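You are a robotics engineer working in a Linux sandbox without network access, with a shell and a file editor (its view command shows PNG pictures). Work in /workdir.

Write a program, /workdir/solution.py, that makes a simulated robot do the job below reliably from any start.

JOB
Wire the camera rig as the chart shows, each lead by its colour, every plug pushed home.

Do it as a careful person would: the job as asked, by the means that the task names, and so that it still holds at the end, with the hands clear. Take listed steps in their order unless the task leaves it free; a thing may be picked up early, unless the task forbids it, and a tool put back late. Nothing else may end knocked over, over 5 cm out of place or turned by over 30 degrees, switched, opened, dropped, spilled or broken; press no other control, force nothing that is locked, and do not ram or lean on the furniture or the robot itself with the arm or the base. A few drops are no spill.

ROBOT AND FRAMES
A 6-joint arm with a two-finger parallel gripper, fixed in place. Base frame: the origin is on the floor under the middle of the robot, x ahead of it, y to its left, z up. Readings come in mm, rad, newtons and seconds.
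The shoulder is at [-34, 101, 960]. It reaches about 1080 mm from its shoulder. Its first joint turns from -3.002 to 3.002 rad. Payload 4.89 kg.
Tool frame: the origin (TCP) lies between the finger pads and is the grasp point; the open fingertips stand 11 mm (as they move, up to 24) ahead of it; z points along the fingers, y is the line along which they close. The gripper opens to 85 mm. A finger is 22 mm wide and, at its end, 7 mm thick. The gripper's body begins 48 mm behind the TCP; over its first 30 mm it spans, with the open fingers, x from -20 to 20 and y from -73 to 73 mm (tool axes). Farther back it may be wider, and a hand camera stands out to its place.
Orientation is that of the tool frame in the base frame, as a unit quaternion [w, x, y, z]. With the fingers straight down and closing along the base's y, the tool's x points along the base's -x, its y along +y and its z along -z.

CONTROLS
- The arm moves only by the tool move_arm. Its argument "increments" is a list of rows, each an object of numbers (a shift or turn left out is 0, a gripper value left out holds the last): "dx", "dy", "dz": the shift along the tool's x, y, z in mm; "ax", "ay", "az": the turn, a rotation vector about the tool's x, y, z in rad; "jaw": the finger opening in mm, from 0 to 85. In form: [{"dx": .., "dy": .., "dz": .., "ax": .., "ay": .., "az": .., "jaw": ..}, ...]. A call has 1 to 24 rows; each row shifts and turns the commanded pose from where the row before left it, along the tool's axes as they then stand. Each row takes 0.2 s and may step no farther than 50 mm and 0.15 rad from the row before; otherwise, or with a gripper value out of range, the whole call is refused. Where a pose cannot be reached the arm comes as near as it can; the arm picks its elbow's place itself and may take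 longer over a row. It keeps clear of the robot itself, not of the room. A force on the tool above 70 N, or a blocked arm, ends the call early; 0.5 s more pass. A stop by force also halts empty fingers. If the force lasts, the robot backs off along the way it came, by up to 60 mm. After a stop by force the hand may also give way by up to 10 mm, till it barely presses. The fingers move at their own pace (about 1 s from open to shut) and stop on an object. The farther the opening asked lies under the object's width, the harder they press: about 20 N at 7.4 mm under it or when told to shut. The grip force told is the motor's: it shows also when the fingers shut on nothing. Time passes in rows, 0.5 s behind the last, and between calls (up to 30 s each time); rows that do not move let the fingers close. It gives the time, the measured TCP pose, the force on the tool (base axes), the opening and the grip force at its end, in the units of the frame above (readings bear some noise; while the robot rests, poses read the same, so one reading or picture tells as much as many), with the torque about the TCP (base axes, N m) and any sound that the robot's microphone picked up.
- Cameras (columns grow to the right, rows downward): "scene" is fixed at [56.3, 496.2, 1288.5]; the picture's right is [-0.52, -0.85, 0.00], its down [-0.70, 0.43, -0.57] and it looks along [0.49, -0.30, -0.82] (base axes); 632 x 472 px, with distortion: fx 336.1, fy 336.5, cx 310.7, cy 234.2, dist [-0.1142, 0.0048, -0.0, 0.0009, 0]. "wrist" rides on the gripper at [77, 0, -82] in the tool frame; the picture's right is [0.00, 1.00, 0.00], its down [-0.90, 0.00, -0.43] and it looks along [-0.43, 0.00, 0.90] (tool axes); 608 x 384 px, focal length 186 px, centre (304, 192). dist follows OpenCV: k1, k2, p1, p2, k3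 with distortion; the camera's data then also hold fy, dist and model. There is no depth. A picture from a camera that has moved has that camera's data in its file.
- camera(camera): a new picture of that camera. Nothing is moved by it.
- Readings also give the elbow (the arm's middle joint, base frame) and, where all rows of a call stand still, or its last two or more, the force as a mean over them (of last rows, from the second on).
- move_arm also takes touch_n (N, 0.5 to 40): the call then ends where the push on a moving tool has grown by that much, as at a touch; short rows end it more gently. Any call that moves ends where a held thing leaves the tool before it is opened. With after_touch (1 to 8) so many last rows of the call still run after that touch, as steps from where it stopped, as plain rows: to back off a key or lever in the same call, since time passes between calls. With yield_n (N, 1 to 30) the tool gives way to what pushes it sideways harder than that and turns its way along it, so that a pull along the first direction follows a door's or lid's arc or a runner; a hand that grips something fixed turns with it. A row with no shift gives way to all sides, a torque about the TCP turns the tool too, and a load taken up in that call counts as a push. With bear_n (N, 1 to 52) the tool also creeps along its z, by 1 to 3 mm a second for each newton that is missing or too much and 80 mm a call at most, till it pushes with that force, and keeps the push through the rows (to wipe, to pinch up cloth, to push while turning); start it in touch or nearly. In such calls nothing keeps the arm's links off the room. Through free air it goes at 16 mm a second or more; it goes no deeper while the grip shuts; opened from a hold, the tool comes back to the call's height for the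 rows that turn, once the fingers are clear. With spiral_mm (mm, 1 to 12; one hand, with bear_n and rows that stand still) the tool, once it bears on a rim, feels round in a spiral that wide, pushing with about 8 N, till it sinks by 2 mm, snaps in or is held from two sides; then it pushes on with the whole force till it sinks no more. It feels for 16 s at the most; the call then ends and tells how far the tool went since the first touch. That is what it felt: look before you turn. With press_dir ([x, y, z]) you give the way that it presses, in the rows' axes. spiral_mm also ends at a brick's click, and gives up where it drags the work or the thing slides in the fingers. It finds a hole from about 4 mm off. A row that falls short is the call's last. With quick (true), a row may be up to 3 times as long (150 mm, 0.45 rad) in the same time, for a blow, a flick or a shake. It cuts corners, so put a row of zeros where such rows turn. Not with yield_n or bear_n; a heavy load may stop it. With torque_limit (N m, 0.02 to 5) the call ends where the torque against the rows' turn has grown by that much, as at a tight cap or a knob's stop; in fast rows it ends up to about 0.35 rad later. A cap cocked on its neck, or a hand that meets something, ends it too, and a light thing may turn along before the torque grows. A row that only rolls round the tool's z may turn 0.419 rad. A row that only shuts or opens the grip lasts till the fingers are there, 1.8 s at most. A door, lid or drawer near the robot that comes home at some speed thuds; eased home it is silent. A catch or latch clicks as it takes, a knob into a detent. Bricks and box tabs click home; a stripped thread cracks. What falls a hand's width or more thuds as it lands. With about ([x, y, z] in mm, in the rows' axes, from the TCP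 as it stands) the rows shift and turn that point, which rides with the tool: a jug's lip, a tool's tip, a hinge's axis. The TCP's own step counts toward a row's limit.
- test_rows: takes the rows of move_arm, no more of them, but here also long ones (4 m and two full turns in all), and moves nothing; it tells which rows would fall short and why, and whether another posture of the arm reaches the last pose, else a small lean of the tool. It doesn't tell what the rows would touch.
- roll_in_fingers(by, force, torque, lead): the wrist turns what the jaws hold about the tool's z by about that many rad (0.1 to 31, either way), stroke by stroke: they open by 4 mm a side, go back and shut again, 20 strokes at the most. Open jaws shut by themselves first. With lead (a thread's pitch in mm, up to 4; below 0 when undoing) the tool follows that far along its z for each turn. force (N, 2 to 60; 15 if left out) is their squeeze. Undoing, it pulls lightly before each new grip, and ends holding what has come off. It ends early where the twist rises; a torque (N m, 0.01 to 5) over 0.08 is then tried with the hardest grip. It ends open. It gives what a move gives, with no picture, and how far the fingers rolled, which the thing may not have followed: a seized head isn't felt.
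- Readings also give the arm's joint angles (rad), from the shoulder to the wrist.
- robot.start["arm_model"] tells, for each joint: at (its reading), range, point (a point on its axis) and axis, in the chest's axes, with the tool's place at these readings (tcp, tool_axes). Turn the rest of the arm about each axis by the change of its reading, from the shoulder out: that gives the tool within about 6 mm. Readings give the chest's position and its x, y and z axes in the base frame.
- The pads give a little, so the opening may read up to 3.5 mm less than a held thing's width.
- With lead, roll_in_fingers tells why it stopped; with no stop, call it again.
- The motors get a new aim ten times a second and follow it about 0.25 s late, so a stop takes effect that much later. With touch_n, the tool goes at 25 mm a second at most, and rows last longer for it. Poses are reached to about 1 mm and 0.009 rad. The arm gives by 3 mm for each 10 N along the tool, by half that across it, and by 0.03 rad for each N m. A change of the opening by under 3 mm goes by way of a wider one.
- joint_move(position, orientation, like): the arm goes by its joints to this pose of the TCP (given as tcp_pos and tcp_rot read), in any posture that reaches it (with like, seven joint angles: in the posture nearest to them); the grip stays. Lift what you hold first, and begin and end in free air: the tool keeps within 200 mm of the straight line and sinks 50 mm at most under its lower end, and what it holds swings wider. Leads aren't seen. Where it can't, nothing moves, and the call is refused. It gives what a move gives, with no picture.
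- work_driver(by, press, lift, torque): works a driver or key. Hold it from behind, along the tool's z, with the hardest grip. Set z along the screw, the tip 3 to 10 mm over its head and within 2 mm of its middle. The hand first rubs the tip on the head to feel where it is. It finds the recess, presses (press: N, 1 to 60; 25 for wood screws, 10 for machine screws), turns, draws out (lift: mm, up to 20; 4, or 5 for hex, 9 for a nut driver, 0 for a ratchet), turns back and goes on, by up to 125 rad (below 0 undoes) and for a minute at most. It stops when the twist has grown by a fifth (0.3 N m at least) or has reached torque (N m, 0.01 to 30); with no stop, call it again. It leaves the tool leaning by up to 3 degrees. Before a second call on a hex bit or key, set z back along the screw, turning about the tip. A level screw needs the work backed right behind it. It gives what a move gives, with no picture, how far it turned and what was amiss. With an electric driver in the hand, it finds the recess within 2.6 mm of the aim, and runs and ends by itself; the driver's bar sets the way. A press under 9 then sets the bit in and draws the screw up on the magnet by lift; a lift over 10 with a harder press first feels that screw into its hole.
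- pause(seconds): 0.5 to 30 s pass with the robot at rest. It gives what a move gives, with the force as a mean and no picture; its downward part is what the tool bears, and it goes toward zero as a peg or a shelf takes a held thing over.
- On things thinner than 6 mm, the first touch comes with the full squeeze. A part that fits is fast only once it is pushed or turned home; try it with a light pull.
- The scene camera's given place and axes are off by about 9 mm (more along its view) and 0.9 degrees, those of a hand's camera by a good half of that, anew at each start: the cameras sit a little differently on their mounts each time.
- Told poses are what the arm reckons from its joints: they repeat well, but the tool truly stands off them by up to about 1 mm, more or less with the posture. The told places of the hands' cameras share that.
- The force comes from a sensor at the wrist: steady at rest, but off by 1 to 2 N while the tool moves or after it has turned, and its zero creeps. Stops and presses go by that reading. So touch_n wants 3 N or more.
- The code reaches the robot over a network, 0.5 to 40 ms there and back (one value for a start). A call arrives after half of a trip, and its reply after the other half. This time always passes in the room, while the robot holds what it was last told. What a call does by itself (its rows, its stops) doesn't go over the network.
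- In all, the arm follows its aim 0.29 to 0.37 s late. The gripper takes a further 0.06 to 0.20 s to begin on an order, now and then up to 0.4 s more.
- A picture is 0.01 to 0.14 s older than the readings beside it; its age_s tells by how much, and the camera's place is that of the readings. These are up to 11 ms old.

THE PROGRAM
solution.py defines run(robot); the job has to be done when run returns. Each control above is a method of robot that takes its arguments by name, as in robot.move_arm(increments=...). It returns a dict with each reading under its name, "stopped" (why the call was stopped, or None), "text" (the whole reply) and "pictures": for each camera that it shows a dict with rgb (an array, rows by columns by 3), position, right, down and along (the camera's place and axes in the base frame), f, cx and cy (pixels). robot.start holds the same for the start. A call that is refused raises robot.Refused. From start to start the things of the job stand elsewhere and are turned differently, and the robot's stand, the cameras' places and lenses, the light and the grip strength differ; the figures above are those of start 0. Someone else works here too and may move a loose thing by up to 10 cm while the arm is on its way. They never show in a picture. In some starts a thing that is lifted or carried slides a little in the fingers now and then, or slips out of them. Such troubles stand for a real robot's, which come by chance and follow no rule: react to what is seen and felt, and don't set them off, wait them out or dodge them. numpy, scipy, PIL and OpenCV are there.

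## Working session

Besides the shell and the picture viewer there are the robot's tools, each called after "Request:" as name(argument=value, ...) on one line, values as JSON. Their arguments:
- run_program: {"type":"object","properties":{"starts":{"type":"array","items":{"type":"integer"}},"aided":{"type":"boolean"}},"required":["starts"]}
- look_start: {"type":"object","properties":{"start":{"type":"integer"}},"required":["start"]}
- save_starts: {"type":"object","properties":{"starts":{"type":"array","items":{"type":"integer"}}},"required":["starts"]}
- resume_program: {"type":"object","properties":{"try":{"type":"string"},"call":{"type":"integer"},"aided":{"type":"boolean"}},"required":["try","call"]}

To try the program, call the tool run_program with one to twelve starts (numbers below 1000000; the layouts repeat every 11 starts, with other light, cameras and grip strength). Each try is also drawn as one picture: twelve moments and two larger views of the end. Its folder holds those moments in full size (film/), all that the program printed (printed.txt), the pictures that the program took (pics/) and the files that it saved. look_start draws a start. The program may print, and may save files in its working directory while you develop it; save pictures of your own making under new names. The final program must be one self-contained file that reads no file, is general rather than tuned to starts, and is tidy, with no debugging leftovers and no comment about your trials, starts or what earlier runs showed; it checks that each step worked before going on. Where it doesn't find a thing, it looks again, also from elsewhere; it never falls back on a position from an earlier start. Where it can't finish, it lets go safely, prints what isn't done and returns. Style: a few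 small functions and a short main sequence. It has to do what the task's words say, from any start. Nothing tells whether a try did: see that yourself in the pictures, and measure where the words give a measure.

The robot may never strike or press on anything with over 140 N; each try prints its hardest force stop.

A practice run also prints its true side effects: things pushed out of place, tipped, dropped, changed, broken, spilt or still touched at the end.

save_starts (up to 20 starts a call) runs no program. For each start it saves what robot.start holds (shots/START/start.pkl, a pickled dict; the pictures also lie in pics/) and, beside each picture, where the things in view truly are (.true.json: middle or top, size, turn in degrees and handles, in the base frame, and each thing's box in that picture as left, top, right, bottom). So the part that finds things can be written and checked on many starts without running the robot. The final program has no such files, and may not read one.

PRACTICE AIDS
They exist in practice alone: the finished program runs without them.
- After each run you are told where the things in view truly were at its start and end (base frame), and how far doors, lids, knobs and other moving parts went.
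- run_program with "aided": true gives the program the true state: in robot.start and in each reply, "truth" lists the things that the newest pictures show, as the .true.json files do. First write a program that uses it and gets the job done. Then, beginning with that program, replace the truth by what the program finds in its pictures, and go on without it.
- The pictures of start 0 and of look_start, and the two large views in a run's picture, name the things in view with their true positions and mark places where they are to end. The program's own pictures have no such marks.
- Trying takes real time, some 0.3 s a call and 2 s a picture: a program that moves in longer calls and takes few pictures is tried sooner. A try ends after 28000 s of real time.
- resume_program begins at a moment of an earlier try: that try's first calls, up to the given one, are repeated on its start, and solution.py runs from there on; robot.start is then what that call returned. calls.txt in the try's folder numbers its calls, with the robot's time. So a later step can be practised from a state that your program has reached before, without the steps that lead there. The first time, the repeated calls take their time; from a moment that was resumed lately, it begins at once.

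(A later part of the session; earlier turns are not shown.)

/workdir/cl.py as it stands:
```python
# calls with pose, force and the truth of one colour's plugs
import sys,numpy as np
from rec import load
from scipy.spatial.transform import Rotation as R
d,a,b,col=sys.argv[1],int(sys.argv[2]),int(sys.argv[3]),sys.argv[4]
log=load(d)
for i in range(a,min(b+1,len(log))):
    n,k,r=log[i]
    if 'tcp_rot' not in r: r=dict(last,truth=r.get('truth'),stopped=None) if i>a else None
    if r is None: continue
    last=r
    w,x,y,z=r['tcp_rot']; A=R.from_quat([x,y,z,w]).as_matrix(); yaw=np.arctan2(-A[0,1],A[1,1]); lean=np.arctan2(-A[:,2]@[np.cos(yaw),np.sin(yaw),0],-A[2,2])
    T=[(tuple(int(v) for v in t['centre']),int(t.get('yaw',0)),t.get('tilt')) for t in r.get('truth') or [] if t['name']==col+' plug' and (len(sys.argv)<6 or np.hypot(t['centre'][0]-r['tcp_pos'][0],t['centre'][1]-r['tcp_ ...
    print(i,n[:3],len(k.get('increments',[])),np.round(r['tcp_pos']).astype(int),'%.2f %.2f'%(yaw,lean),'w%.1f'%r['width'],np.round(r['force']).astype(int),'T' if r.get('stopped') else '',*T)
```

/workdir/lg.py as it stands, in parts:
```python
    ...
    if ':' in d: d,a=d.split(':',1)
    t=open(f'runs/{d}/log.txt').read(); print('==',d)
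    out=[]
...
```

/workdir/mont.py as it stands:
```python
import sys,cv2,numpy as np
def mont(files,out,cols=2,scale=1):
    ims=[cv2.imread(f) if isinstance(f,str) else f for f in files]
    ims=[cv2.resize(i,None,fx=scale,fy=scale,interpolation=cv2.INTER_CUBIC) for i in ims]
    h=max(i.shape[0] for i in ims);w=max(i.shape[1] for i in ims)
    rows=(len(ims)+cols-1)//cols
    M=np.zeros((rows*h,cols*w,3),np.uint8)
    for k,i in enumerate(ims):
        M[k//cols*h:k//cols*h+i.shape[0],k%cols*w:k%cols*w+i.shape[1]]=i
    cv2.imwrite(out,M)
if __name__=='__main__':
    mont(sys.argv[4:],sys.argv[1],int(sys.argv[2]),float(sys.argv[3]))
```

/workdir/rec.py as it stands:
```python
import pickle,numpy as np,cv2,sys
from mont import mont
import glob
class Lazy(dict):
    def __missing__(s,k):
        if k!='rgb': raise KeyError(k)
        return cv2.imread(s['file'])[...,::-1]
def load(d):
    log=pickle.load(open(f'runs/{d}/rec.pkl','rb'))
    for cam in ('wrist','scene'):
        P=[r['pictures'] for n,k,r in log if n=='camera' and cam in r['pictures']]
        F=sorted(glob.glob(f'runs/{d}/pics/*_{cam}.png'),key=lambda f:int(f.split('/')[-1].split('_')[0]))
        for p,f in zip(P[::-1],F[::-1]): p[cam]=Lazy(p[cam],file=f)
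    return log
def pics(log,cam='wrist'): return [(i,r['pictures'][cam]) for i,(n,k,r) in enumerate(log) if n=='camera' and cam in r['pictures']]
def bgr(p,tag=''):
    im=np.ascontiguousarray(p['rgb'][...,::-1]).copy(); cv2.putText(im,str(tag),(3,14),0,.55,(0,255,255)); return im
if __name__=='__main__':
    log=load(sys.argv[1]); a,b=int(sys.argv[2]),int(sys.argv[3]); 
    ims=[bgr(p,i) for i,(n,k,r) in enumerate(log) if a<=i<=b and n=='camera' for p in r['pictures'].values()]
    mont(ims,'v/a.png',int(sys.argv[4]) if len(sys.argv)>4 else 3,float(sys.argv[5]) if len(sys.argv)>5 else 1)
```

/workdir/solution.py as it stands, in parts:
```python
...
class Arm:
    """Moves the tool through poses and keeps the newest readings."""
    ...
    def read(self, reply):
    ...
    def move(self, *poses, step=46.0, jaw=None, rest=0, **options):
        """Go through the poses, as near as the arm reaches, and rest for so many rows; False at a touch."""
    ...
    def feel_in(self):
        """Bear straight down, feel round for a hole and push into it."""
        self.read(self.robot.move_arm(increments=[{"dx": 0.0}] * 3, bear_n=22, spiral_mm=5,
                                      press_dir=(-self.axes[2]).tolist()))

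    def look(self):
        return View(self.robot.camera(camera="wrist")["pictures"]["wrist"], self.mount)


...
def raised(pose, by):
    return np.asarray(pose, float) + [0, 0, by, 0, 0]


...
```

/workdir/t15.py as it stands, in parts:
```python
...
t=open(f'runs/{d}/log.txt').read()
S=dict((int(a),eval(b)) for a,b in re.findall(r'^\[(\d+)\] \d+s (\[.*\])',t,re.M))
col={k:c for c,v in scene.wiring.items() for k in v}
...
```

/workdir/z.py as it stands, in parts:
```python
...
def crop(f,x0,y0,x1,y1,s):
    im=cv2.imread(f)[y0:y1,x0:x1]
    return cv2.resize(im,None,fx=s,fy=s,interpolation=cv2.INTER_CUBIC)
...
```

```bash
cd /workdir; python3 cl.py 012_start4 138 146 red 150;echo; python3 cl.py 012_start4 165 174 red 150;echo;  python3 cl.py 012_start7 116 126 green 80; python3 - <<'E'
from rec import load
for d,i in (('012_start0',266),('012_start4',144),('012_start7',122)):
    l=load(d)
    for j in (i-1,i,i+1):
        if l[j][2].get('stopped'): print(d,j,l[j][2]['text'][:700], l[j][2]['joint angles'])
E
grep -n "square\|blade\|in 10" runs/012_start1/log.txt | head -30; sed -n '/^\[324\]/,/^\[426\]/p' runs/012_start1/log.txt
```

```text
138 mov 4 [724 -66 766] -0.01 -0.00 w23.0 [0 0 0] 
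139 mov 1 [724 -66 766] -0.01 -0.00 w14.1 [0 0 1] 
140 cam 0 [724 -66 766] -0.01 -0.00 w14.1 [0 0 1] 
141 mov 7 [716 -83 776] -0.01 -0.00 w14.1 [0 0 0] 
142 mov 3 [716 -83 772] -0.01 -0.00 w14.1 [1 0 1] T
143 mov 1 [716 -83 773] -0.01 -0.00 w17.9 [0 0 1] 
144 mov 15 [718 -83 773] -0.01 0.09 w17.9 [-1  0  2] T
145 mov 1 [718 -83 773] -0.01 0.09 w32.0 [ 0  0 -1] 
146 mov 5 [721 -83 852] -0.01 0.09 w32.0 [0 0 0] 

165 mov 4 [717 -82 766] 0.01 0.01 w23.0 [1 0 0] 
166 mov 1 [717 -82 766] 0.01 0.00 w14.1 [0 0 0] 
167 cam 0 [717 -82 766] 0.01 0.00 w14.1 [0 0 0] 
168 mov 7 [715 -82 777] 0.01 0.00 w14.1 [1 0 0] 
169 mov 3 [714 -82 766] 0.01 0.00 w14.1 [0 0 0] T
170 mov 1 [714 -82 766] 0.01 0.00 w17.9 [0 0 0] 
171 mov 15 [730 -82 769] 0.02 0.80 w17.9 [-1 -1  0] 
172 cam 0 [730 -82 769] 0.02 0.80 w17.9 [-1 -1  0] 
173 mov 1 [728 -81 767] 0.02 0.80 w17.9 [0 0 0] 
174 mov 1 [728 -81 767] 0.02 0.80 w14.1 [1 0 0] 

116 mov 4 [712 488 768] -0.07 -0.00 w23.2 [0 0 0]  ((712, 489, 747), -9, 90) ((715, 528, 747), -93, 90)
117 mov 1 [712 488 768] -0.07 -0.00 w14.0 [0 0 1]  ((712, 488, 747), 72, 90) ((715, 528, 747), -93, 90)
118 cam 0 [712 488 768] -0.07 -0.00 w14.0 [0 0 1]  ((712, 488, 747), 72, 90) ((715, 528, 747), -93, 90)
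119 mov 14 [694 552 782] -0.68 -0.02 w14.0 [1 0 8]  ((694, 553, 761), -23, 89) ((713, 531, 751), -53, 77)
120 mov 4 [694 553 781] -0.68 -0.01 w14.0 [ 0  1 -1] T ((694, 553, 759), -33, 89) ((706, 528, 747), -112, 90)
121 mov 1 [694 552 782] -0.68 -0.02 w18.0 [0 0 0]  ((694, 551, 750), -35, 78) ((706, 528, 747), -121, 90)
122 mov 15 [695 551 778] -0.69 0.02 w18.0 [0 0 1] T ((695, 549, 750), -35, 77) ((707, 527, 747), -92, 90)
123 mov 1 [695 551 778] -0.69 0.02 w32.0 [0 0 1]  ((695, 549, 751), -34, 77) ((707, 527, 747), -115, 90)
124 mov 5 [696 551 857] -0.68 0.03 w32.0 [ 0 -1  0]  ((695, 549, 751), -34, 77) ((707, 527, 747), -115, 90)
125 mov 11 [691 495 970] 0.00 0.15 w22.8 [1 0 1]  ((695, 549, 751), -34, 77) ((707, 527, 747), -115, 90)
126 mov 2 [691 496 970] 0.00 0.15 w85.2 [1 0 1]  ((695, 549, 751), -34, 77) ((707, 527, 747), -115, 90)
012_start0 266 clock: 463.2
tcp_pos: [593.6, -32.1, 768.6]
tcp_rot: [-0.299, -0.625, 0.666, -0.276]
force: [0.2, -0.4, 2.2]
ft_torque: [0.18, 0.01, -0.09]
width: 17.1
grasp_force: 0.1
joint angles: [0.024, 0.688, 0.0, 1.974, 2.553, 2.403, -1.436]
elbow: [329.0, 14.2, 1289.0]
joints allow a turn about the tool's z of: [4.363, -1.571]
chest position: [-0.2, -0.2, 960.0]
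chest axes: [[1.0, 0.0001, 0.0002], [-0.0001, 1.0, 0.0002], [-0.0002, -0.0002, 1.0]]
stopped in row 15: the force on the tool changed by as much as was asked; the commanded pose now lies on the row's line, as far along as the tool got [0.024, 0.688, 0.0, 1.974, 2.553, 2.403, -1.436]
012_start4 144 clock: 246.8
tcp_pos: [718.0, -82.6, 772.8]
tcp_rot: [-0.045, 0.007, 0.999, -0.004]
force: [-1.0, 0.2, 1.5]
ft_torque: [-0.06, 0.01, -0.02]
width: 17.9
grasp_force: 0.0
joint angles: [-0.316, 0.714, 0.0, 1.58, 2.21, 1.606, -0.3]
elbow: [327.0, -80.1, 1280.9]
joints allow a turn about the tool's z of: [3.316, -2.618]
chest position: [-0.1, -0.1, 959.9]
chest axes: [[1.0, 0.0, 0.0001], [0.0, 1.0, 0.0], [-0.0001, 0.0, 1.0]]
stopped in row 4: the force on the tool changed by as much as was asked; the commanded pose now lies on the row's line, as far along as the tool got [-0.316, 0.714, 0.0, 1.58, 2.21, 1.606, -0.3]
012_start7 122 clock: 195.7
tcp_pos: [695.3, 551.1, 777.8]
tcp_rot: [-0.012, 0.336, 0.942, 0.003]
force: [-0.2, -0.4, 1.0]
ft_torque: [0.02, -0.03, 0.0]
width: 18.0
grasp_force: 0.0
joint angles: [0.548, 1.054, 0.0, 0.906, 1.95, 1.548, 1.232]
elbow: [371.9, 198.1, 1169.9]
joints allow a turn about the tool's z of: [1.745, -4.189]
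chest position: [-0.1, 0.1, 960.0]
chest axes: [[1.0, 0.0, 0.0], [0.0, 1.0, 0.0], [0.0, 0.0, 1.0]]
stopped in row 2: the force on the tool changed by as much as was asked; the commanded pose now lies on the row's line, as far along as the tool got [0.548, 1.054, 0.0, 0.906, 1.95, 1.548, 1.232]
10:   blade 0.40/0.03 0.59/0.14
11:   square True
23:   blade 0.39/0.08 0.21/0.33
24:   square True
34:   square True
43:   square True
53:   square True
65:   square False
93:   blade 0.26/0.04 0.60/0.04
94:   square False
107:   blade 0.04/0.13 0.00/0.43
108:   square False
109:   in 10 yaw 0.00 None depth 3.8 sank 4.0 [0.4 2.2] 14.1
110:   square False
111:   in 10 yaw 1.57 None depth -1.5 sank 0.4 [ 1.8 -1.1] 14.1
112:   square False
113:   in 10 yaw 0.00 None depth 3.7 sank 5.8 [-2.2  2.2] 14.1
126:   blade 0.04/0.23 0.01/0.51
127:   square False
128:   in 10 yaw 0.00 snap depth 8.4 sank 12.5 [2.6 0.5] 14.1
137:   square True
176:   square True
189:   square True
199:   square False
211:   square True
[324] 567s [0, 1, 4, 5, 6, 9, 11]
   y23 y23 g90 p22 p17
   seen green [609.9 398.8 746.4  93.3   2.3  -6.6] m0.142 1.00
   lean None
   crowd 0.00 0.00
   shift (False, [594.0, 399.0], 93, 0.92)
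   again [-0.4  0.2  0. ] 1.00
   again [0.1 1.4 0. ] 1.00
   [335] STOP stopped in row 3: the force on the tool changed by as much as was asked; the commanded pose now lies on the ro
   again [-0.   0.2  0. ] 1.00
   again [-0.  1.  0.] 1.00
   blade 0.04/0.13 0.00/0.43
   square False
   in 10 yaw 0.00 None depth 3.8 sank 4.0 [0.4 2.2] 14.1
   square False
   in 10 yaw 1.57 None depth -1.5 sank 0.4 [ 1.8 -1.1] 14.1
   square False
   in 10 yaw 0.00 None depth 3.7 sank 5.8 [-2.2  2.2] 14.1
   [370] STOP stopped in row 3: the force on the tool changed by as much as was asked; the commanded pose now lies on the ro
[384] 711s [0, 1, 4, 5, 6, 9, 11]
   y23 y23 g90 p22 p17
   seen green [ 495.2  -85.4  748.7 -167.1    1.5  -21.4] m0.140 1.00
   lean False
   crowd 0.00 0.00
   shift (False, [510.0, -117.0], -81, 0.92)
   again [ 0.  -0.3 -0.1] 1.00
   again [0.  1.  0.4] 0.93
   [396] STOP stopped in row 3: the force on the tool changed by as much as was asked; the commanded pose now lies on the ro
   again [-3. -2.  0.] 1.00
   again [ 1.2 -0.5  0. ] 1.00
   blade 0.04/0.23 0.01/0.51
   square False
   in 10 yaw 0.00 snap depth 8.4 sank 12.5 [2.6 0.5] 14.1
[426] 794s [0, 1, 4, 5, 6, 9, 10, 11]
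```

```bash
cd /workdir; cat > crop.py <<'E'
# crop.py x0 x1 y0 y1 cols scale RUN:a-b ...
from rec import *
x0,x1,y0,y1,cols=map(int,sys.argv[1:6]); sc=float(sys.argv[6]); ims=[]
for s in sys.argv[7:]:
    d,r=s.split(':'); log=load(d)
    for part in r.split(','):
        a,b=map(int,(part+'-'+part).split('-')[:2])
        for i,p in pics(log):
            if a<=i<=b:
                im=(255*(p['rgb'][y0:y1,x0:x1,::-1]/255.)**.7).astype(np.uint8); im=cv2.resize(im,None,fx=sc,fy=sc,interpolation=cv2.INTER_CUBIC)
                cv2.putText(im,d[-2:]+' '+str(i),(3,14),0,.55,(0,255,255)); ims.append(im)
mont(ims,'v/a.png',cols,1)
E
python3 crop.py 214 394 120 270 4 2.6 012_start1:345-366,407-411 012_start7:723-733,763-776 012_start0:634-643
```

```text
(no output)
```

View /workdir/v/a.png

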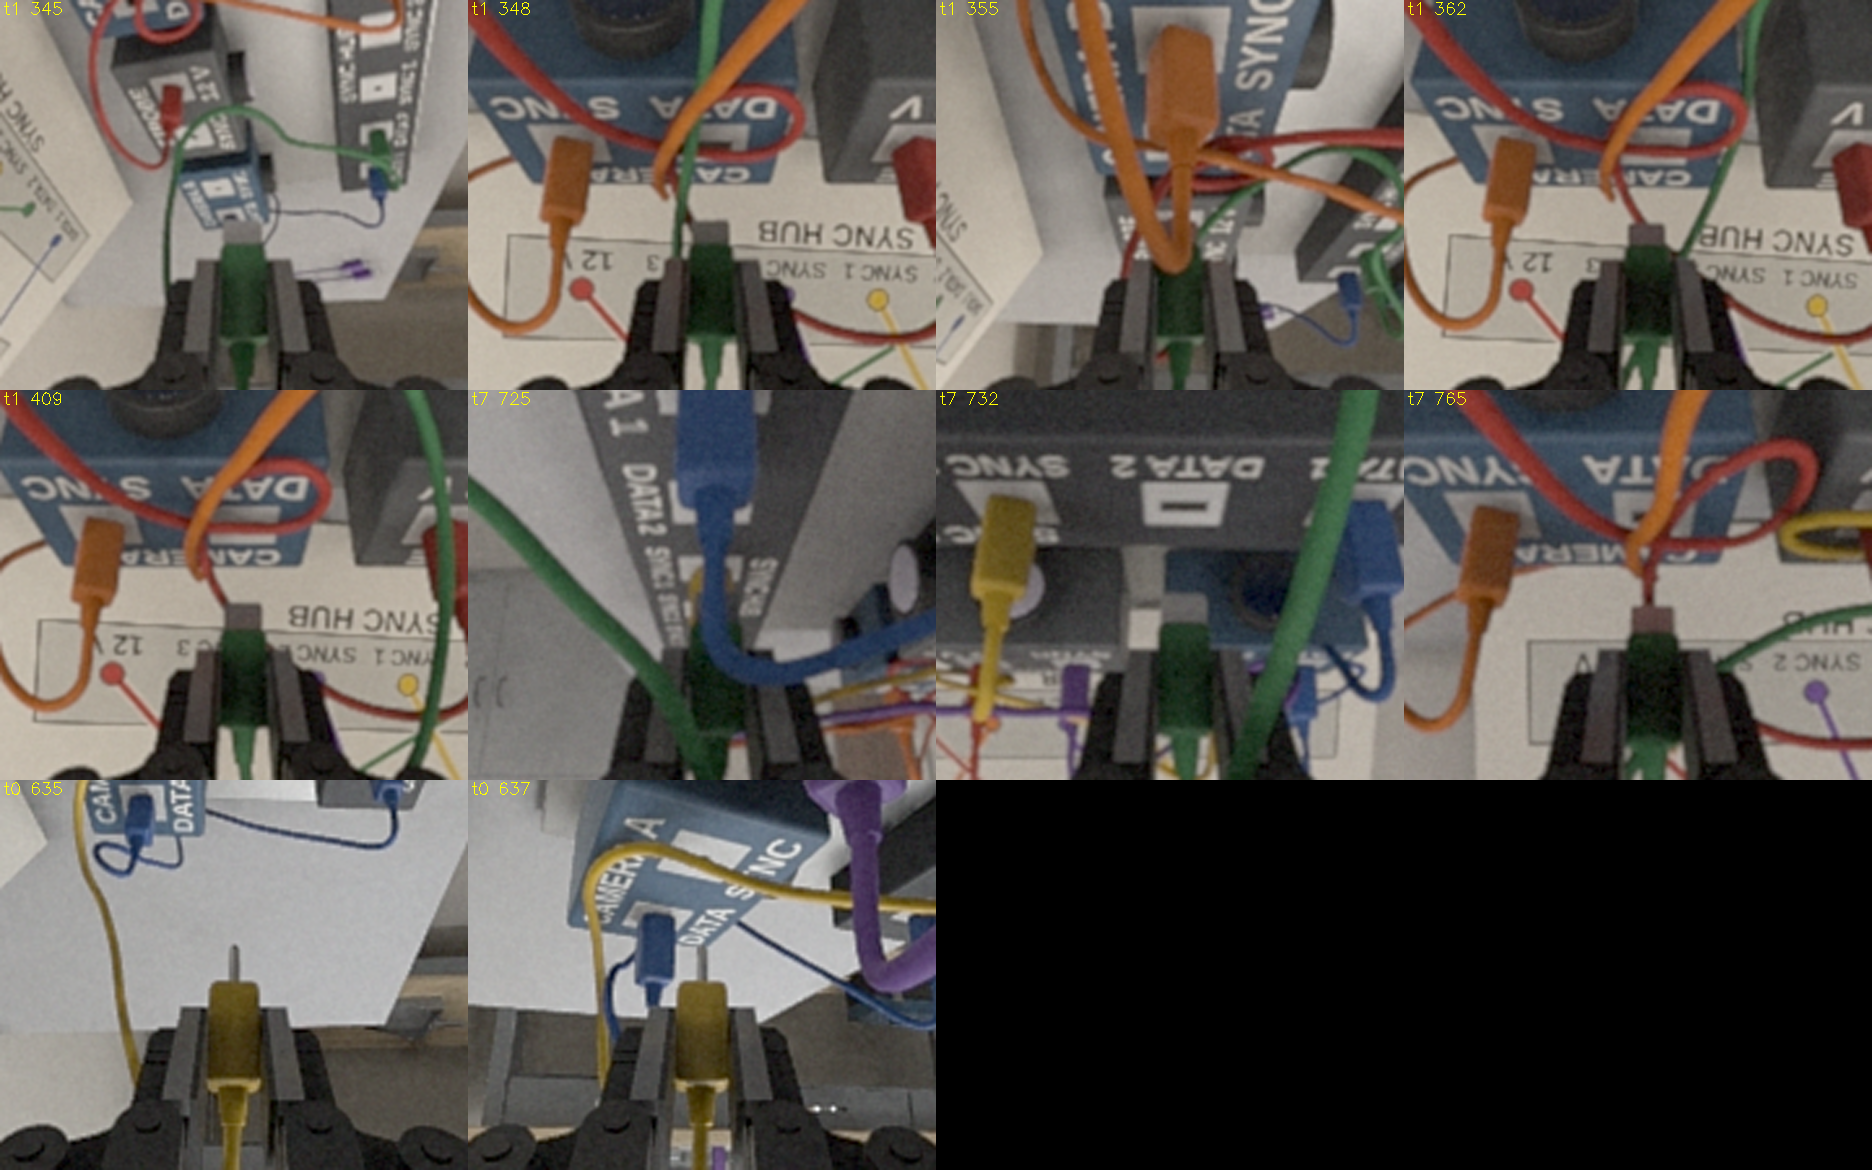

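```bash
cd /workdir; sed -n '345,352p' runs/012_start1/calls.txt | cut -c1-150; python3 cl.py 012_start1 346 353 green 50; python3 cl.py 012_start7 763 769 green 50; python3 cl.py 012_start0 636 641 yellow 50; cat > exp.py <<'E'


def run(robot):
    np.set_printoptions(suppress=True, precision=1, linewidth=200)
    arm = Arm(robot)
    pose = raised(arm.pose, -32)
    arm.look()
    def at(x, y, z): return pose + [x, y, z, 0, 0]
    arm.move(at(6, 0, 10), step=15)
    arm.move(at(6, 0, -3), step=4, touch_n=4)
    z = arm.place[2] - pose[2]
    print("touch", z, arm.reply["force"])
    way = []
    for a in np.arange(1, 24) * np.pi / 6:
        r = min(6 + a * 2.6, 26)
        way.append(at(r * np.cos(a), min(r, 19) * np.sin(a), z))
    rows = arm.rows(way)
    arm.read(robot.move_arm(increments=rows, bear_n=3, press_dir=(-arm.axes[2]).tolist()))
    print("swept", arm.place - pose[:3], arm.reply["force"], arm.stop, arm.reply["clock"], arm.width)
    arm.look()
    arm.move(raised(arm.pose, 3), at(0, 0, 4), step=15)
    arm.look()
    arm.move(at(0, 0, 2), step=4, touch_n=6)
    arm.feel_in()
    print(arm.reply.get("heard"), arm.place - pose[:3], arm.reply.get("the tool went since the first touch"))
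    arm.look()
E
cat src/[a-z]_*.py exp.py > solution.py
```

```text
345 610.5 s camera
346 616.0 s move_arm
347 617.5 s move_arm
348 617.5 s camera
349 618.6 s move_arm
350 620.1 s move_arm
351 632.3 s move_arm
352 634.3 s move_arm
346 mov 24 [692  15 912] 0.20 -0.65 w14.1 [-2 -1 -5]  ((710, 19, 893), -79, 1)
347 mov 4 [694  16 874] 0.14 -0.66 w14.1 [-2 -1 -4]  ((712, 19, 856), -82, 0)
348 cam 0 [694  16 874] 0.14 -0.66 w14.1 [-2 -1 -4]  ((712, 19, 856), -82, 0)
349 mov 2 [694  16 857] 0.14 -0.66 w14.1 [-2 -1 -4]  ((712, 19, 839), -82, 0)
350 mov 4 [695  16 846] 0.14 -0.66 w14.1 [2 0 1]  ((713, 19, 827), -82, 0)
351 mov 3 [695  18 839] 0.15 -0.66 w14.1 [1 0 2] T ((713, 20, 821), -82, 3)
352 mov 7 [694  16 907] 0.14 -0.65 w14.1 [ 0  0 -1]  ((713, 19, 889), -82, 0)
353 mov 24 [714   1 908] 1.49 -0.65 w14.1 [-1 -2 -1]  ((715, 21, 890), -5, 0)
763 mov 24 [721  96 918] 0.20 -0.63 w14.0 [ 0 -1  1]  ((739, 99, 901), -78, 1)
764 mov 7 [726  99 874] -0.02 -0.64 w14.0 [ 0 -1  0]  ((745, 98, 857), -91, 1)
765 cam 0 [726  99 874] -0.02 -0.64 w14.0 [ 0 -1  0]  ((745, 98, 857), -91, 1)
766 mov 2 [726  99 856] -0.02 -0.64 w14.0 [ 0 -1  1]  ((745, 98, 839), -91, 1)
767 mov 4 [726  99 848] -0.02 -0.65 w14.0 [0 0 2] T ((745, 98, 831), -91, 0)
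768 mov 3 [722 101 836] -0.03 -0.75 w14.0 [1 0 2] T ((743, 100, 821), -92, 5)
769 mov 1 [722 101 836] -0.03 -0.75 w18.0 [0 0 1]  ((744, 100, 821), -90, 4)
636 mov 11 [683 321 879] 1.86 -0.77 w14.3 [-3 -2 -1]  ((677, 340, 859), 105, 7)
637 cam 0 [683 321 879] 1.86 -0.77 w14.3 [-3 -2 -1]  ((677, 340, 859), 105, 7)
638 mov 2 [683 321 862] 1.86 -0.77 w14.3 [-3 -2 -1]  ((677, 340, 842), 105, 7)
639 mov 4 [683 321 849] 1.86 -0.78 w14.3 [0 0 0]  ((677, 340, 829), 106, 7)
640 mov 3 [684 320 839] 1.87 -0.87 w14.0 [0 1 2] T ((678, 339, 821), 106, 10)
641 mov 1 [684 320 839] 1.87 -0.87 w17.1 [0 0 0]  ((676, 344, 822), 106, 2)
```

Request:
resume_program(try="012_start1", call=347, aided=true)

```text
start 1: the program ran to its end; ended at 640 s after 10 calls; force stops 0; side effects: rig green lead a is still touched; picture: runs/013_start1/film.png
truly, at the start (base frame, mm): blue lead middle [631.0, -186.0, 743.0]; blue plug middle [519.0, -215.0, 747.0], turned -133.0 degrees; blue plug middle [507.0, -177.0, 747.0], turned 126.0 degrees; green lead middle [798.0, 385.0, 743.0]; green plug middle [683.0, 345.0, 747.0], turned 80.0 degrees; green plug middle [676.0, 384.0, 747.0], turned 21.0 degrees; yellow lead middle [735.0, -357.0, 743.0]; yellow plug middle [618.0, -314.0, 747.0], turned -49.0 degrees; yellow plug middle [638.0, -279.0, 747.0], turned -60.0 degrees; purple lead middle [628.0, 579.0, 743.0]; purple plug middle [527.0, 506.0, 747.0], turned 6.0 degrees; purple plug middle [509.0, 542.0, 747.0], turned -4.0 degrees; orange lead middle [706.0, 424.0, 743.0]; orange plug middle [580.0, 411.0, 747.0], turned -156.0 degrees; orange plug middle [592.0, 450.0, 747.0], turned -15.0 degrees; red lead middle [687.0, -105.0, 743.0]
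truly, at the end (base frame, mm): blue lead middle [636.0, 276.0, 803.0]; blue plug middle [679.0, 254.0, 818.0], turned -80.0 degrees; blue plug middle [553.0, 218.0, 798.0], turned 97.0 degrees; green lead middle [638.0, 51.0, 823.0]; green plug middle [714.0, 20.0, 820.0], turned -82.0 degrees; green plug middle [560.0, 168.0, 798.0], turned -82.0 degrees; yellow plug middle [618.0, -314.0, 747.0], turned -49.0 degrees; purple lead middle [628.0, 579.0, 743.0]; purple plug middle [527.0, 506.0, 747.0], turned 6.0 degrees; purple plug middle [509.0, 542.0, 747.0], turned -4.0 degrees; orange lead middle [702.0, -21.0, 821.0]; orange plug middle [582.0, 20.0, 796.0], turned -37.0 degrees; orange plug middle [720.0, -28.0, 816.0], turned 75.0 degrees; red lead middle [688.0, 8.0, 828.0]; red plug middle [589.0, -29.0, 798.0], turned -35.0 degrees; red plug middle [703.0, 89.0, 818.0], turned 75.0 degrees
touch 3.1000000000000227 [0.0, 0.1, 0.7]
swept [ 21.8 -10.5   3.2] [-1.6, -0.8, 2.9]  625.3 14.1
None [ 1.1  2.  -4. ] [0.6, 1.4, -4.9]
```

```bash
cd /workdir; cat > pv.py <<'E'
# crops of the last n pictures of runs without rec.pkl
import sys,glob,cv2,numpy as np
from mont import mont
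ims=[]; n=int(sys.argv[1])
for d in sys.argv[2:]:
    F=sorted(glob.glob(f'runs/{d}/pics/*_wrist.png'),key=lambda f:int(f.split('/')[-1].split('_')[0]))[-n:]
    for f in F:
        im=(255*(cv2.imread(f)[110:270,214:394]/255.)**.7).astype(np.uint8); im=cv2.resize(im,None,fx=2.6,fy=2.6,interpolation=cv2.INTER_CUBIC)
        cv2.putText(im,d+' '+f.split('/')[-1][:3],(3,14),0,.55,(0,255,255)); ims.append(im)
mont(ims,'v/a.png',4,1)
E
python3 pv.py 4 013_start1
```

```text
(no output)
```

View /workdir/v/a.png

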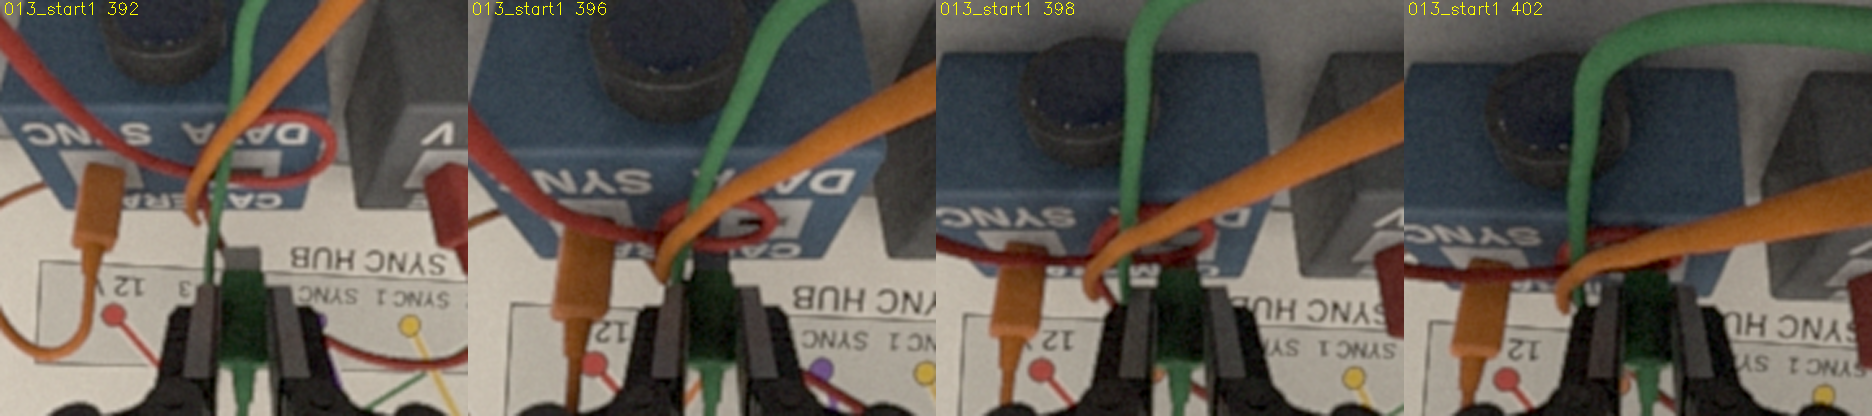

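```bash
cd /workdir; ls runs | tr '\n' ' '; cat > fin.py <<'E'
from rec import *
import re
ims=[]
for a in sys.argv[1:]:
    d,sel=a.split(':',1); log=load(d)
    steps=[int(m) for m in re.findall(r'^\[(\d+)\]',open(f'runs/{d}/log.txt').read(),re.M)]+[len(log)]
    for k in sel.split(','):
        s=steps[int(k)]; P=[i for i,p in pics(log) if i<s]
        im=log[P[-3]][2]['pictures']['wrist']['rgb'][40:250,140:470,::-1]
        im=cv2.resize((255*(im/255.)**.7).astype(np.uint8),None,fx=1.5,fy=1.5,interpolation=cv2.INTER_CUBIC); cv2.putText(im,d+' '+str(s),(3,14),0,.55,(0,255,255)); ims.append(im)
mont(ims,'v/a.png',4,1)
E
python3 fin.py 012_start0:2,5,14,-1 012_start1:2,4,6,-1 012_start4:3,6,12,-1 012_start7:2,7,15,19
```

```text
002_start1 003_start1 004_start1 005_start0 005_start10 005_start2 005_start3 005_start4 005_start5 005_start6 005_start7 005_start8 005_start9 006_start1 007_start1 008_start1 008_start10 008_start9 009_start0 009_start1 009_start10 009_start2 009_start3 009_start4 009_start5 009_start6 009_start7 009_start8 009_start9 010_start7 011_start2 012_start0 012_start1 012_start4 012_start7 013_start1 
```

View /workdir/v/a.png

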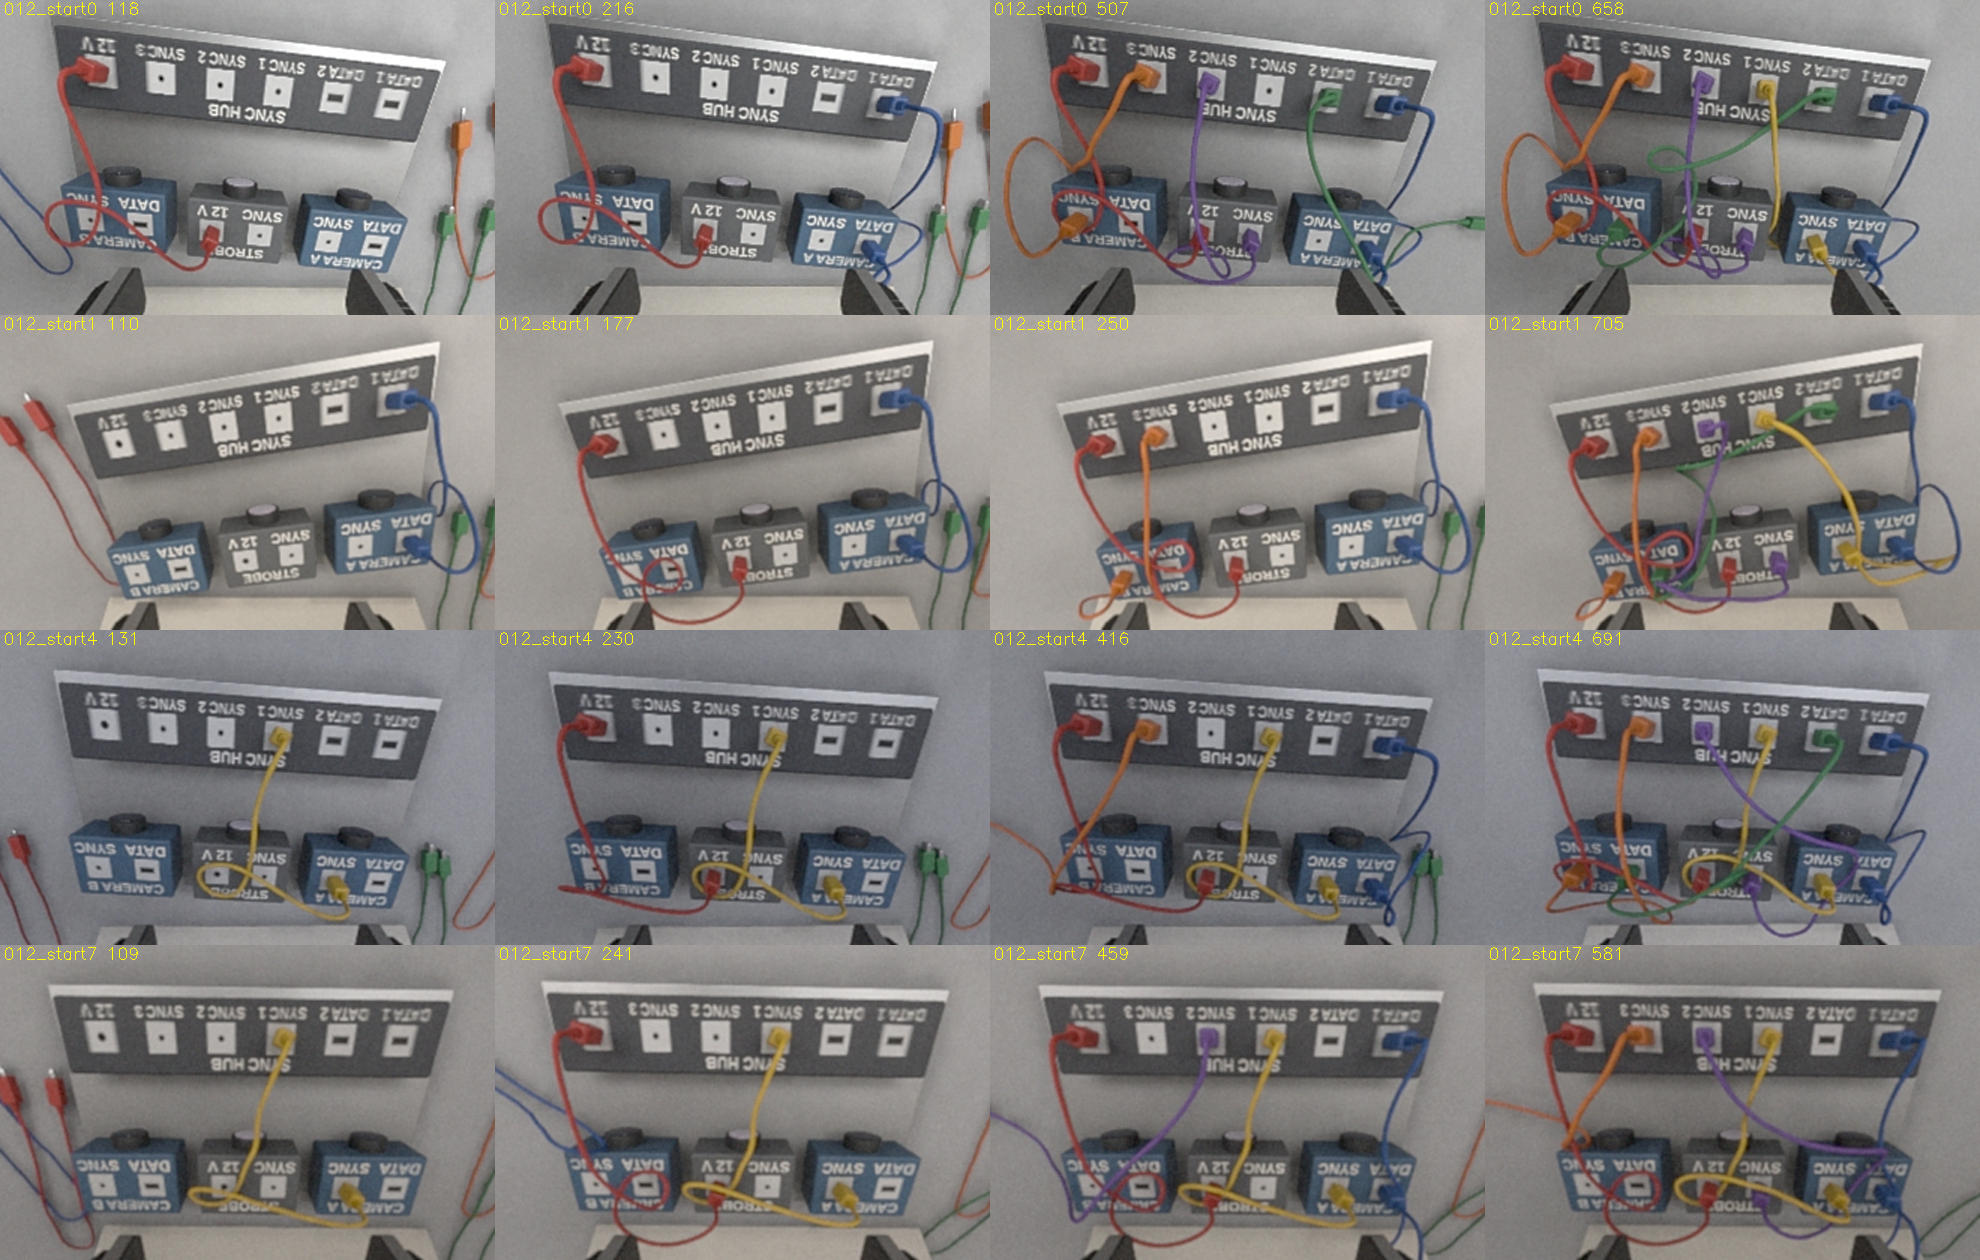

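```bash
cd /workdir; for d in runs/009_start* runs/01[0-2]_start*; do echo -n "$(basename $d): "; grep -h "^   in " $d/log.txt | awk '{ if ($5=="snap") printf "%s ", $2; else printf "[%s y%s d%s s%s] ", $2,$4,$7,$9 } END {print ""}'; done
```

```text
009_start0: 3 3 3 1 
009_start1: 1 10 0 6 5 5 9 
009_start10: 5 9 4 11 1 1 1 1 1 3 8 [0 y0.00 d-2.3 s-0.1] 0 6 2 
009_start2: 1 1 1 2 7 5 9 0 6 3 8 4 11 1 
009_start3: 1 10 5 9 0 6 4 
009_start4: 2 2 2 2 2 0 [6 y1.57 d-0.5 s5.1] [6 y0.00 d-0.7 s-0.1] 6 5 9 3 8 4 11 
009_start5: 3 8 1 10 0 
009_start6: 1 1 10 5 9 0 6 2 7 4 11 3 8 
009_start7: 0 [6 y0.00 d-1.3 s1.1] 6 2 7 4 11 1 1 
009_start8: 5 5 9 4 4 [4 y-0.39 d9.9 s12.4] [4 y-0.39 d8.6 s11.0] 4 4 4 
009_start9: 1 10 0 6 4 11 3 8 5 9 2 7 
010_start7: 
011_start2: 
012_start0: 5 9 0 6 3 3 8 4 11 1 10 2 [7 y1.96 d8.5 s5.6] 7 
012_start1: 0 6 5 9 4 11 1 [10 y0.00 d3.8 s4.0] [10 y1.57 d-1.5 s0.4] [10 y0.00 d3.7 s5.8] 10 2 2 7 3 8 
012_start4: 2 7 5 9 0 6 4 11 3 8 1 10 
012_start7: 2 7 5 9 0 6 3 8 4 11 [1 y-1.57 d-3.6 s0.6] 1 [10 y0.00 d6.0 s11.2] [10 y0.00 d4.9 s2.0] 10 3 grep: runs/010_start7/log.txt: No such file or directory
grep: runs/011_start2/log.txt: No such file or directory
```

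```bash
cd /workdir; grep -h SHORT runs/012_*/log.txt | cut -c1-200 | sed 's/\[[0-9]*\]//' | sort | uniq -c | sort -rn | head -8; python3 cl.py 012_start0 126 130 blue 600; python3 cl.py 012_start0 148 157 xx; python3 cl.py 012_start0 226 236 xx;  python3 cl.py 012_start0 404 416 xx; python3 cl.py 012_start0 555 566 xx; python3 - <<'E'
from rec import load
l=load('012_start0')
for i in (151,229,407,559): print(i,l[i][2]['joint angles'],[x for x in l[i][2]['text'].split('\n') if 'short' in x or 'reach' in x])
E
```

```text
      4     SHORT ["out of reach, approached as far as the arm can: row 1 (row 1: the arm can't take that pose from this posture; short by 21.0 mm and 0.017 rad)"]
      2     SHORT ['out of reach, approached as far as the arm can: row 19 (row 19: joint 3 at its end (1 is at the shoulder); short by 21.0 mm and 0.07 rad)']
      2     SHORT ['out of reach, approached as far as the arm can: row 1 (row 1: joint 3 at its end (1 is at the shoulder); short by 21.0 mm and 0.0 rad)']
      2     SHORT ['out of reach, approached as far as the arm can: row 1 (row 1: joint 3 at its end (1 is at the shoulder); short by 12.0 mm and 0.07 rad)']
      1     SHORT ['out of reach, approached as far as the arm can: row 4 (row 4: joint 3 at its end (1 is at the shoulder); short by 11.0 mm and 0.052 rad)']
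      1     SHORT ['out of reach, approached as far as the arm can: row 3 (row 3: joint 3 at its end (1 is at the shoulder); short by 23.0 mm and 0.0 rad)']
      1     SHORT ['out of reach, approached as far as the arm can: row 2 (row 2: joint 3 at its end (1 is at the shoulder); short by 21.0 mm and 0.017 rad)']
      1     SHORT ['out of reach, approached as far as the arm can: row 1 (row 1: joint 3 at its end (1 is at the shoulder); short by 9.0 mm and 0.052 rad)']
126 mov 1 [575 -38 764] 0.39 1.05 w14.0 [-1  0  1]  ((573, -80, 747), 41, 90) ((559, -45, 747), -74, 90)
127 cam 0 [575 -38 764] 0.39 1.05 w14.0 [-1  0  1]  ((573, -80, 747), 41, 90) ((559, -45, 747), -74, 90)
128 mov 24 [567 -38 889] 0.28 0.63 w0.0 [-2  0  1] T ((573, -80, 747), -101, 90) ((554, -46, 747), -1, 90)
129 mov 1 [567 -38 888] 0.28 0.64 w31.8 [ 0  0 -1]  ((573, -80, 747), -101, 90) ((554, -46, 747), -1, 90)
130 mov 9 [613 -39 970] -0.00 0.16 w22.8 [-3  1 -2]  ((573, -80, 747), -101, 90) ((554, -46, 747), -1, 90)
148 mov 4 [590 -75 764] 0.38 1.05 w22.4 [0 0 0] 
149 mov 1 [590 -75 764] 0.38 1.05 w14.0 [0 0 0] 
150 cam 0 [590 -75 764] 0.38 1.05 w14.0 [0 0 0] 
151 mov 24 [ 552  -50 1040] -0.05 -0.51 w14.0 [-3  3 -2] 
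152 mov 24 [ 313   20 1330] 0.07 -0.51 w14.0 [-2  2 -2] 
153 mov 24 [ 312   19 1330] 0.07 -0.51 w14.0 [-3  2 -2] 
154 mov 24 [ 498  551 1283] 0.41 -0.53 w14.0 [-3  1 -2] 
155 mov 14 [ 475  688 1209] 0.50 -0.52 w14.0 [-3  2 -3] 
156 cam 0 [ 475  688 1209] 0.50 -0.52 w14.0 [-3  2 -3] 
157 mov 11 [ 481  612 1085] 0.50 -0.52 w14.0 [-3  1 -2] 
226 mov 24 [ 509  575 1112] 0.41 -0.54 w14.0 [-3  2 -2] 
227 mov 24 [ 414  167 1330] 0.18 -0.55 w14.0 [-3  2 -2] 
228 mov 24 [ 312   54 1330] 0.10 -0.55 w14.0 [-4  2 -2] 
229 mov 24 [ 313   54 1330] 0.10 -0.55 w14.0 [-3  2 -2] 
230 mov 24 [ 314   53 1330] 0.10 -0.55 w14.0 [-3  2 -2] 
231 mov 23 [ 314   50 1330] 0.09 -0.55 w14.0 [-3  2 -2] 
232 mov 22 [ 526  -24 1210] -0.50 -0.55 w14.0 [-4  3 -2] 
233 cam 0 [ 526  -24 1210] -0.50 -0.55 w14.0 [-4  3 -2] 
234 mov 11 [ 517   50 1085] -0.50 -0.55 w14.0 [-4  4 -2] 
235 mov 17 [520 245 859] -0.49 -0.76 w14.0 [-4  4 -2] 
236 cam 0 [520 245 859] -0.49 -0.76 w14.0 [-4  4 -2] 
404 mov 1 [573 518 766] 0.10 0.80 w14.0 [0 0 0] 
405 cam 0 [573 518 766] 0.10 0.80 w14.0 [0 0 0] 
406 mov 24 [ 541  499 1113] 0.36 -0.55 w14.0 [-3  1 -2] 
407 mov 24 [ 375  126 1327] 0.14 -0.56 w14.0 [-3  3 -2] 
408 mov 24 [ 315   54 1329] 0.10 -0.55 w14.0 [-3  2 -3] 
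409 mov 24 [ 314   54 1329] 0.10 -0.56 w14.0 [-4  2 -2] 
410 mov 24 [ 314   54 1329] 0.10 -0.56 w14.0 [-4  2 -2] 
411 mov 23 [ 315   53 1330] 0.10 -0.56 w14.0 [-3  2 -2] 
412 mov 22 [ 316   50 1330] 0.09 -0.56 w14.0 [-4  2 -2] 
413 mov 21 [ 475  -85 1210] -0.50 -0.55 w14.0 [-3  4 -1] 
414 cam 0 [ 475  -85 1210] -0.50 -0.55 w14.0 [-3  4 -1] 
415 mov 11 [ 478  -10 1084] -0.50 -0.55 w14.0 [-3  3 -2] 
416 mov 18 [514 195 860] -0.49 -0.78 w14.0 [-4  4 -2] 
555 mov 1 [ 627 -178  764] -0.17 1.05 w14.0 [0 0 0] 
556 cam 0 [ 627 -178  764] -0.17 1.05 w14.0 [0 0 0] 
557 mov 24 [ 583 -166 1040] -0.14 -0.52 w14.0 [-4  2 -2] 
558 mov 24 [ 316    6 1328] 0.06 -0.52 w14.0 [-3  3 -2] 
559 mov 24 [ 315    7 1329] 0.06 -0.52 w14.0 [-4  3 -2] 
560 mov 24 [ 315    7 1329] 0.06 -0.52 w14.0 [-4  2 -2] 
561 mov 24 [ 315   11 1330] 0.06 -0.52 w14.0 [-4  2 -3] 
562 mov 24 [ 554  515 1261] 0.44 -0.53 w14.0 [-4  2 -2] 
563 mov 11 [ 588  555 1210] 0.50 -0.53 w14.0 [-4  1 -2] 
564 cam 0 [ 588  555 1210] 0.50 -0.53 w14.0 [-4  1 -2] 
565 mov 11 [ 566  482 1084] 0.50 -0.53 w14.0 [-4  2 -2] 
566 mov 17 [524 287 860] -0.10 -0.53 w14.0 [-4  3 -1] 
151 [-0.48, -0.215, 0.0, 2.232, 2.489, 1.368, -0.386] []
229 [-1.199, -0.923, 0.0, 1.607, 0.846, 1.047, -1.257] ["out of reach, approached as far as the arm can: row 1 (row 1: the arm can't take that pose from this posture; short by 21.0 mm and 0.017 rad)"]
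407 [-0.15, -0.66, 0.0, 1.737, 1.614, 1.417, -0.25] []
559 [-1.459, -0.885, 0.0, 1.559, 0.702, 1.051, -1.515] ["out of reach, approached as far as the arm can: row 1 (row 1: the arm can't take that pose from this posture; short by 18.0 mm and 0.017 rad)"]
```

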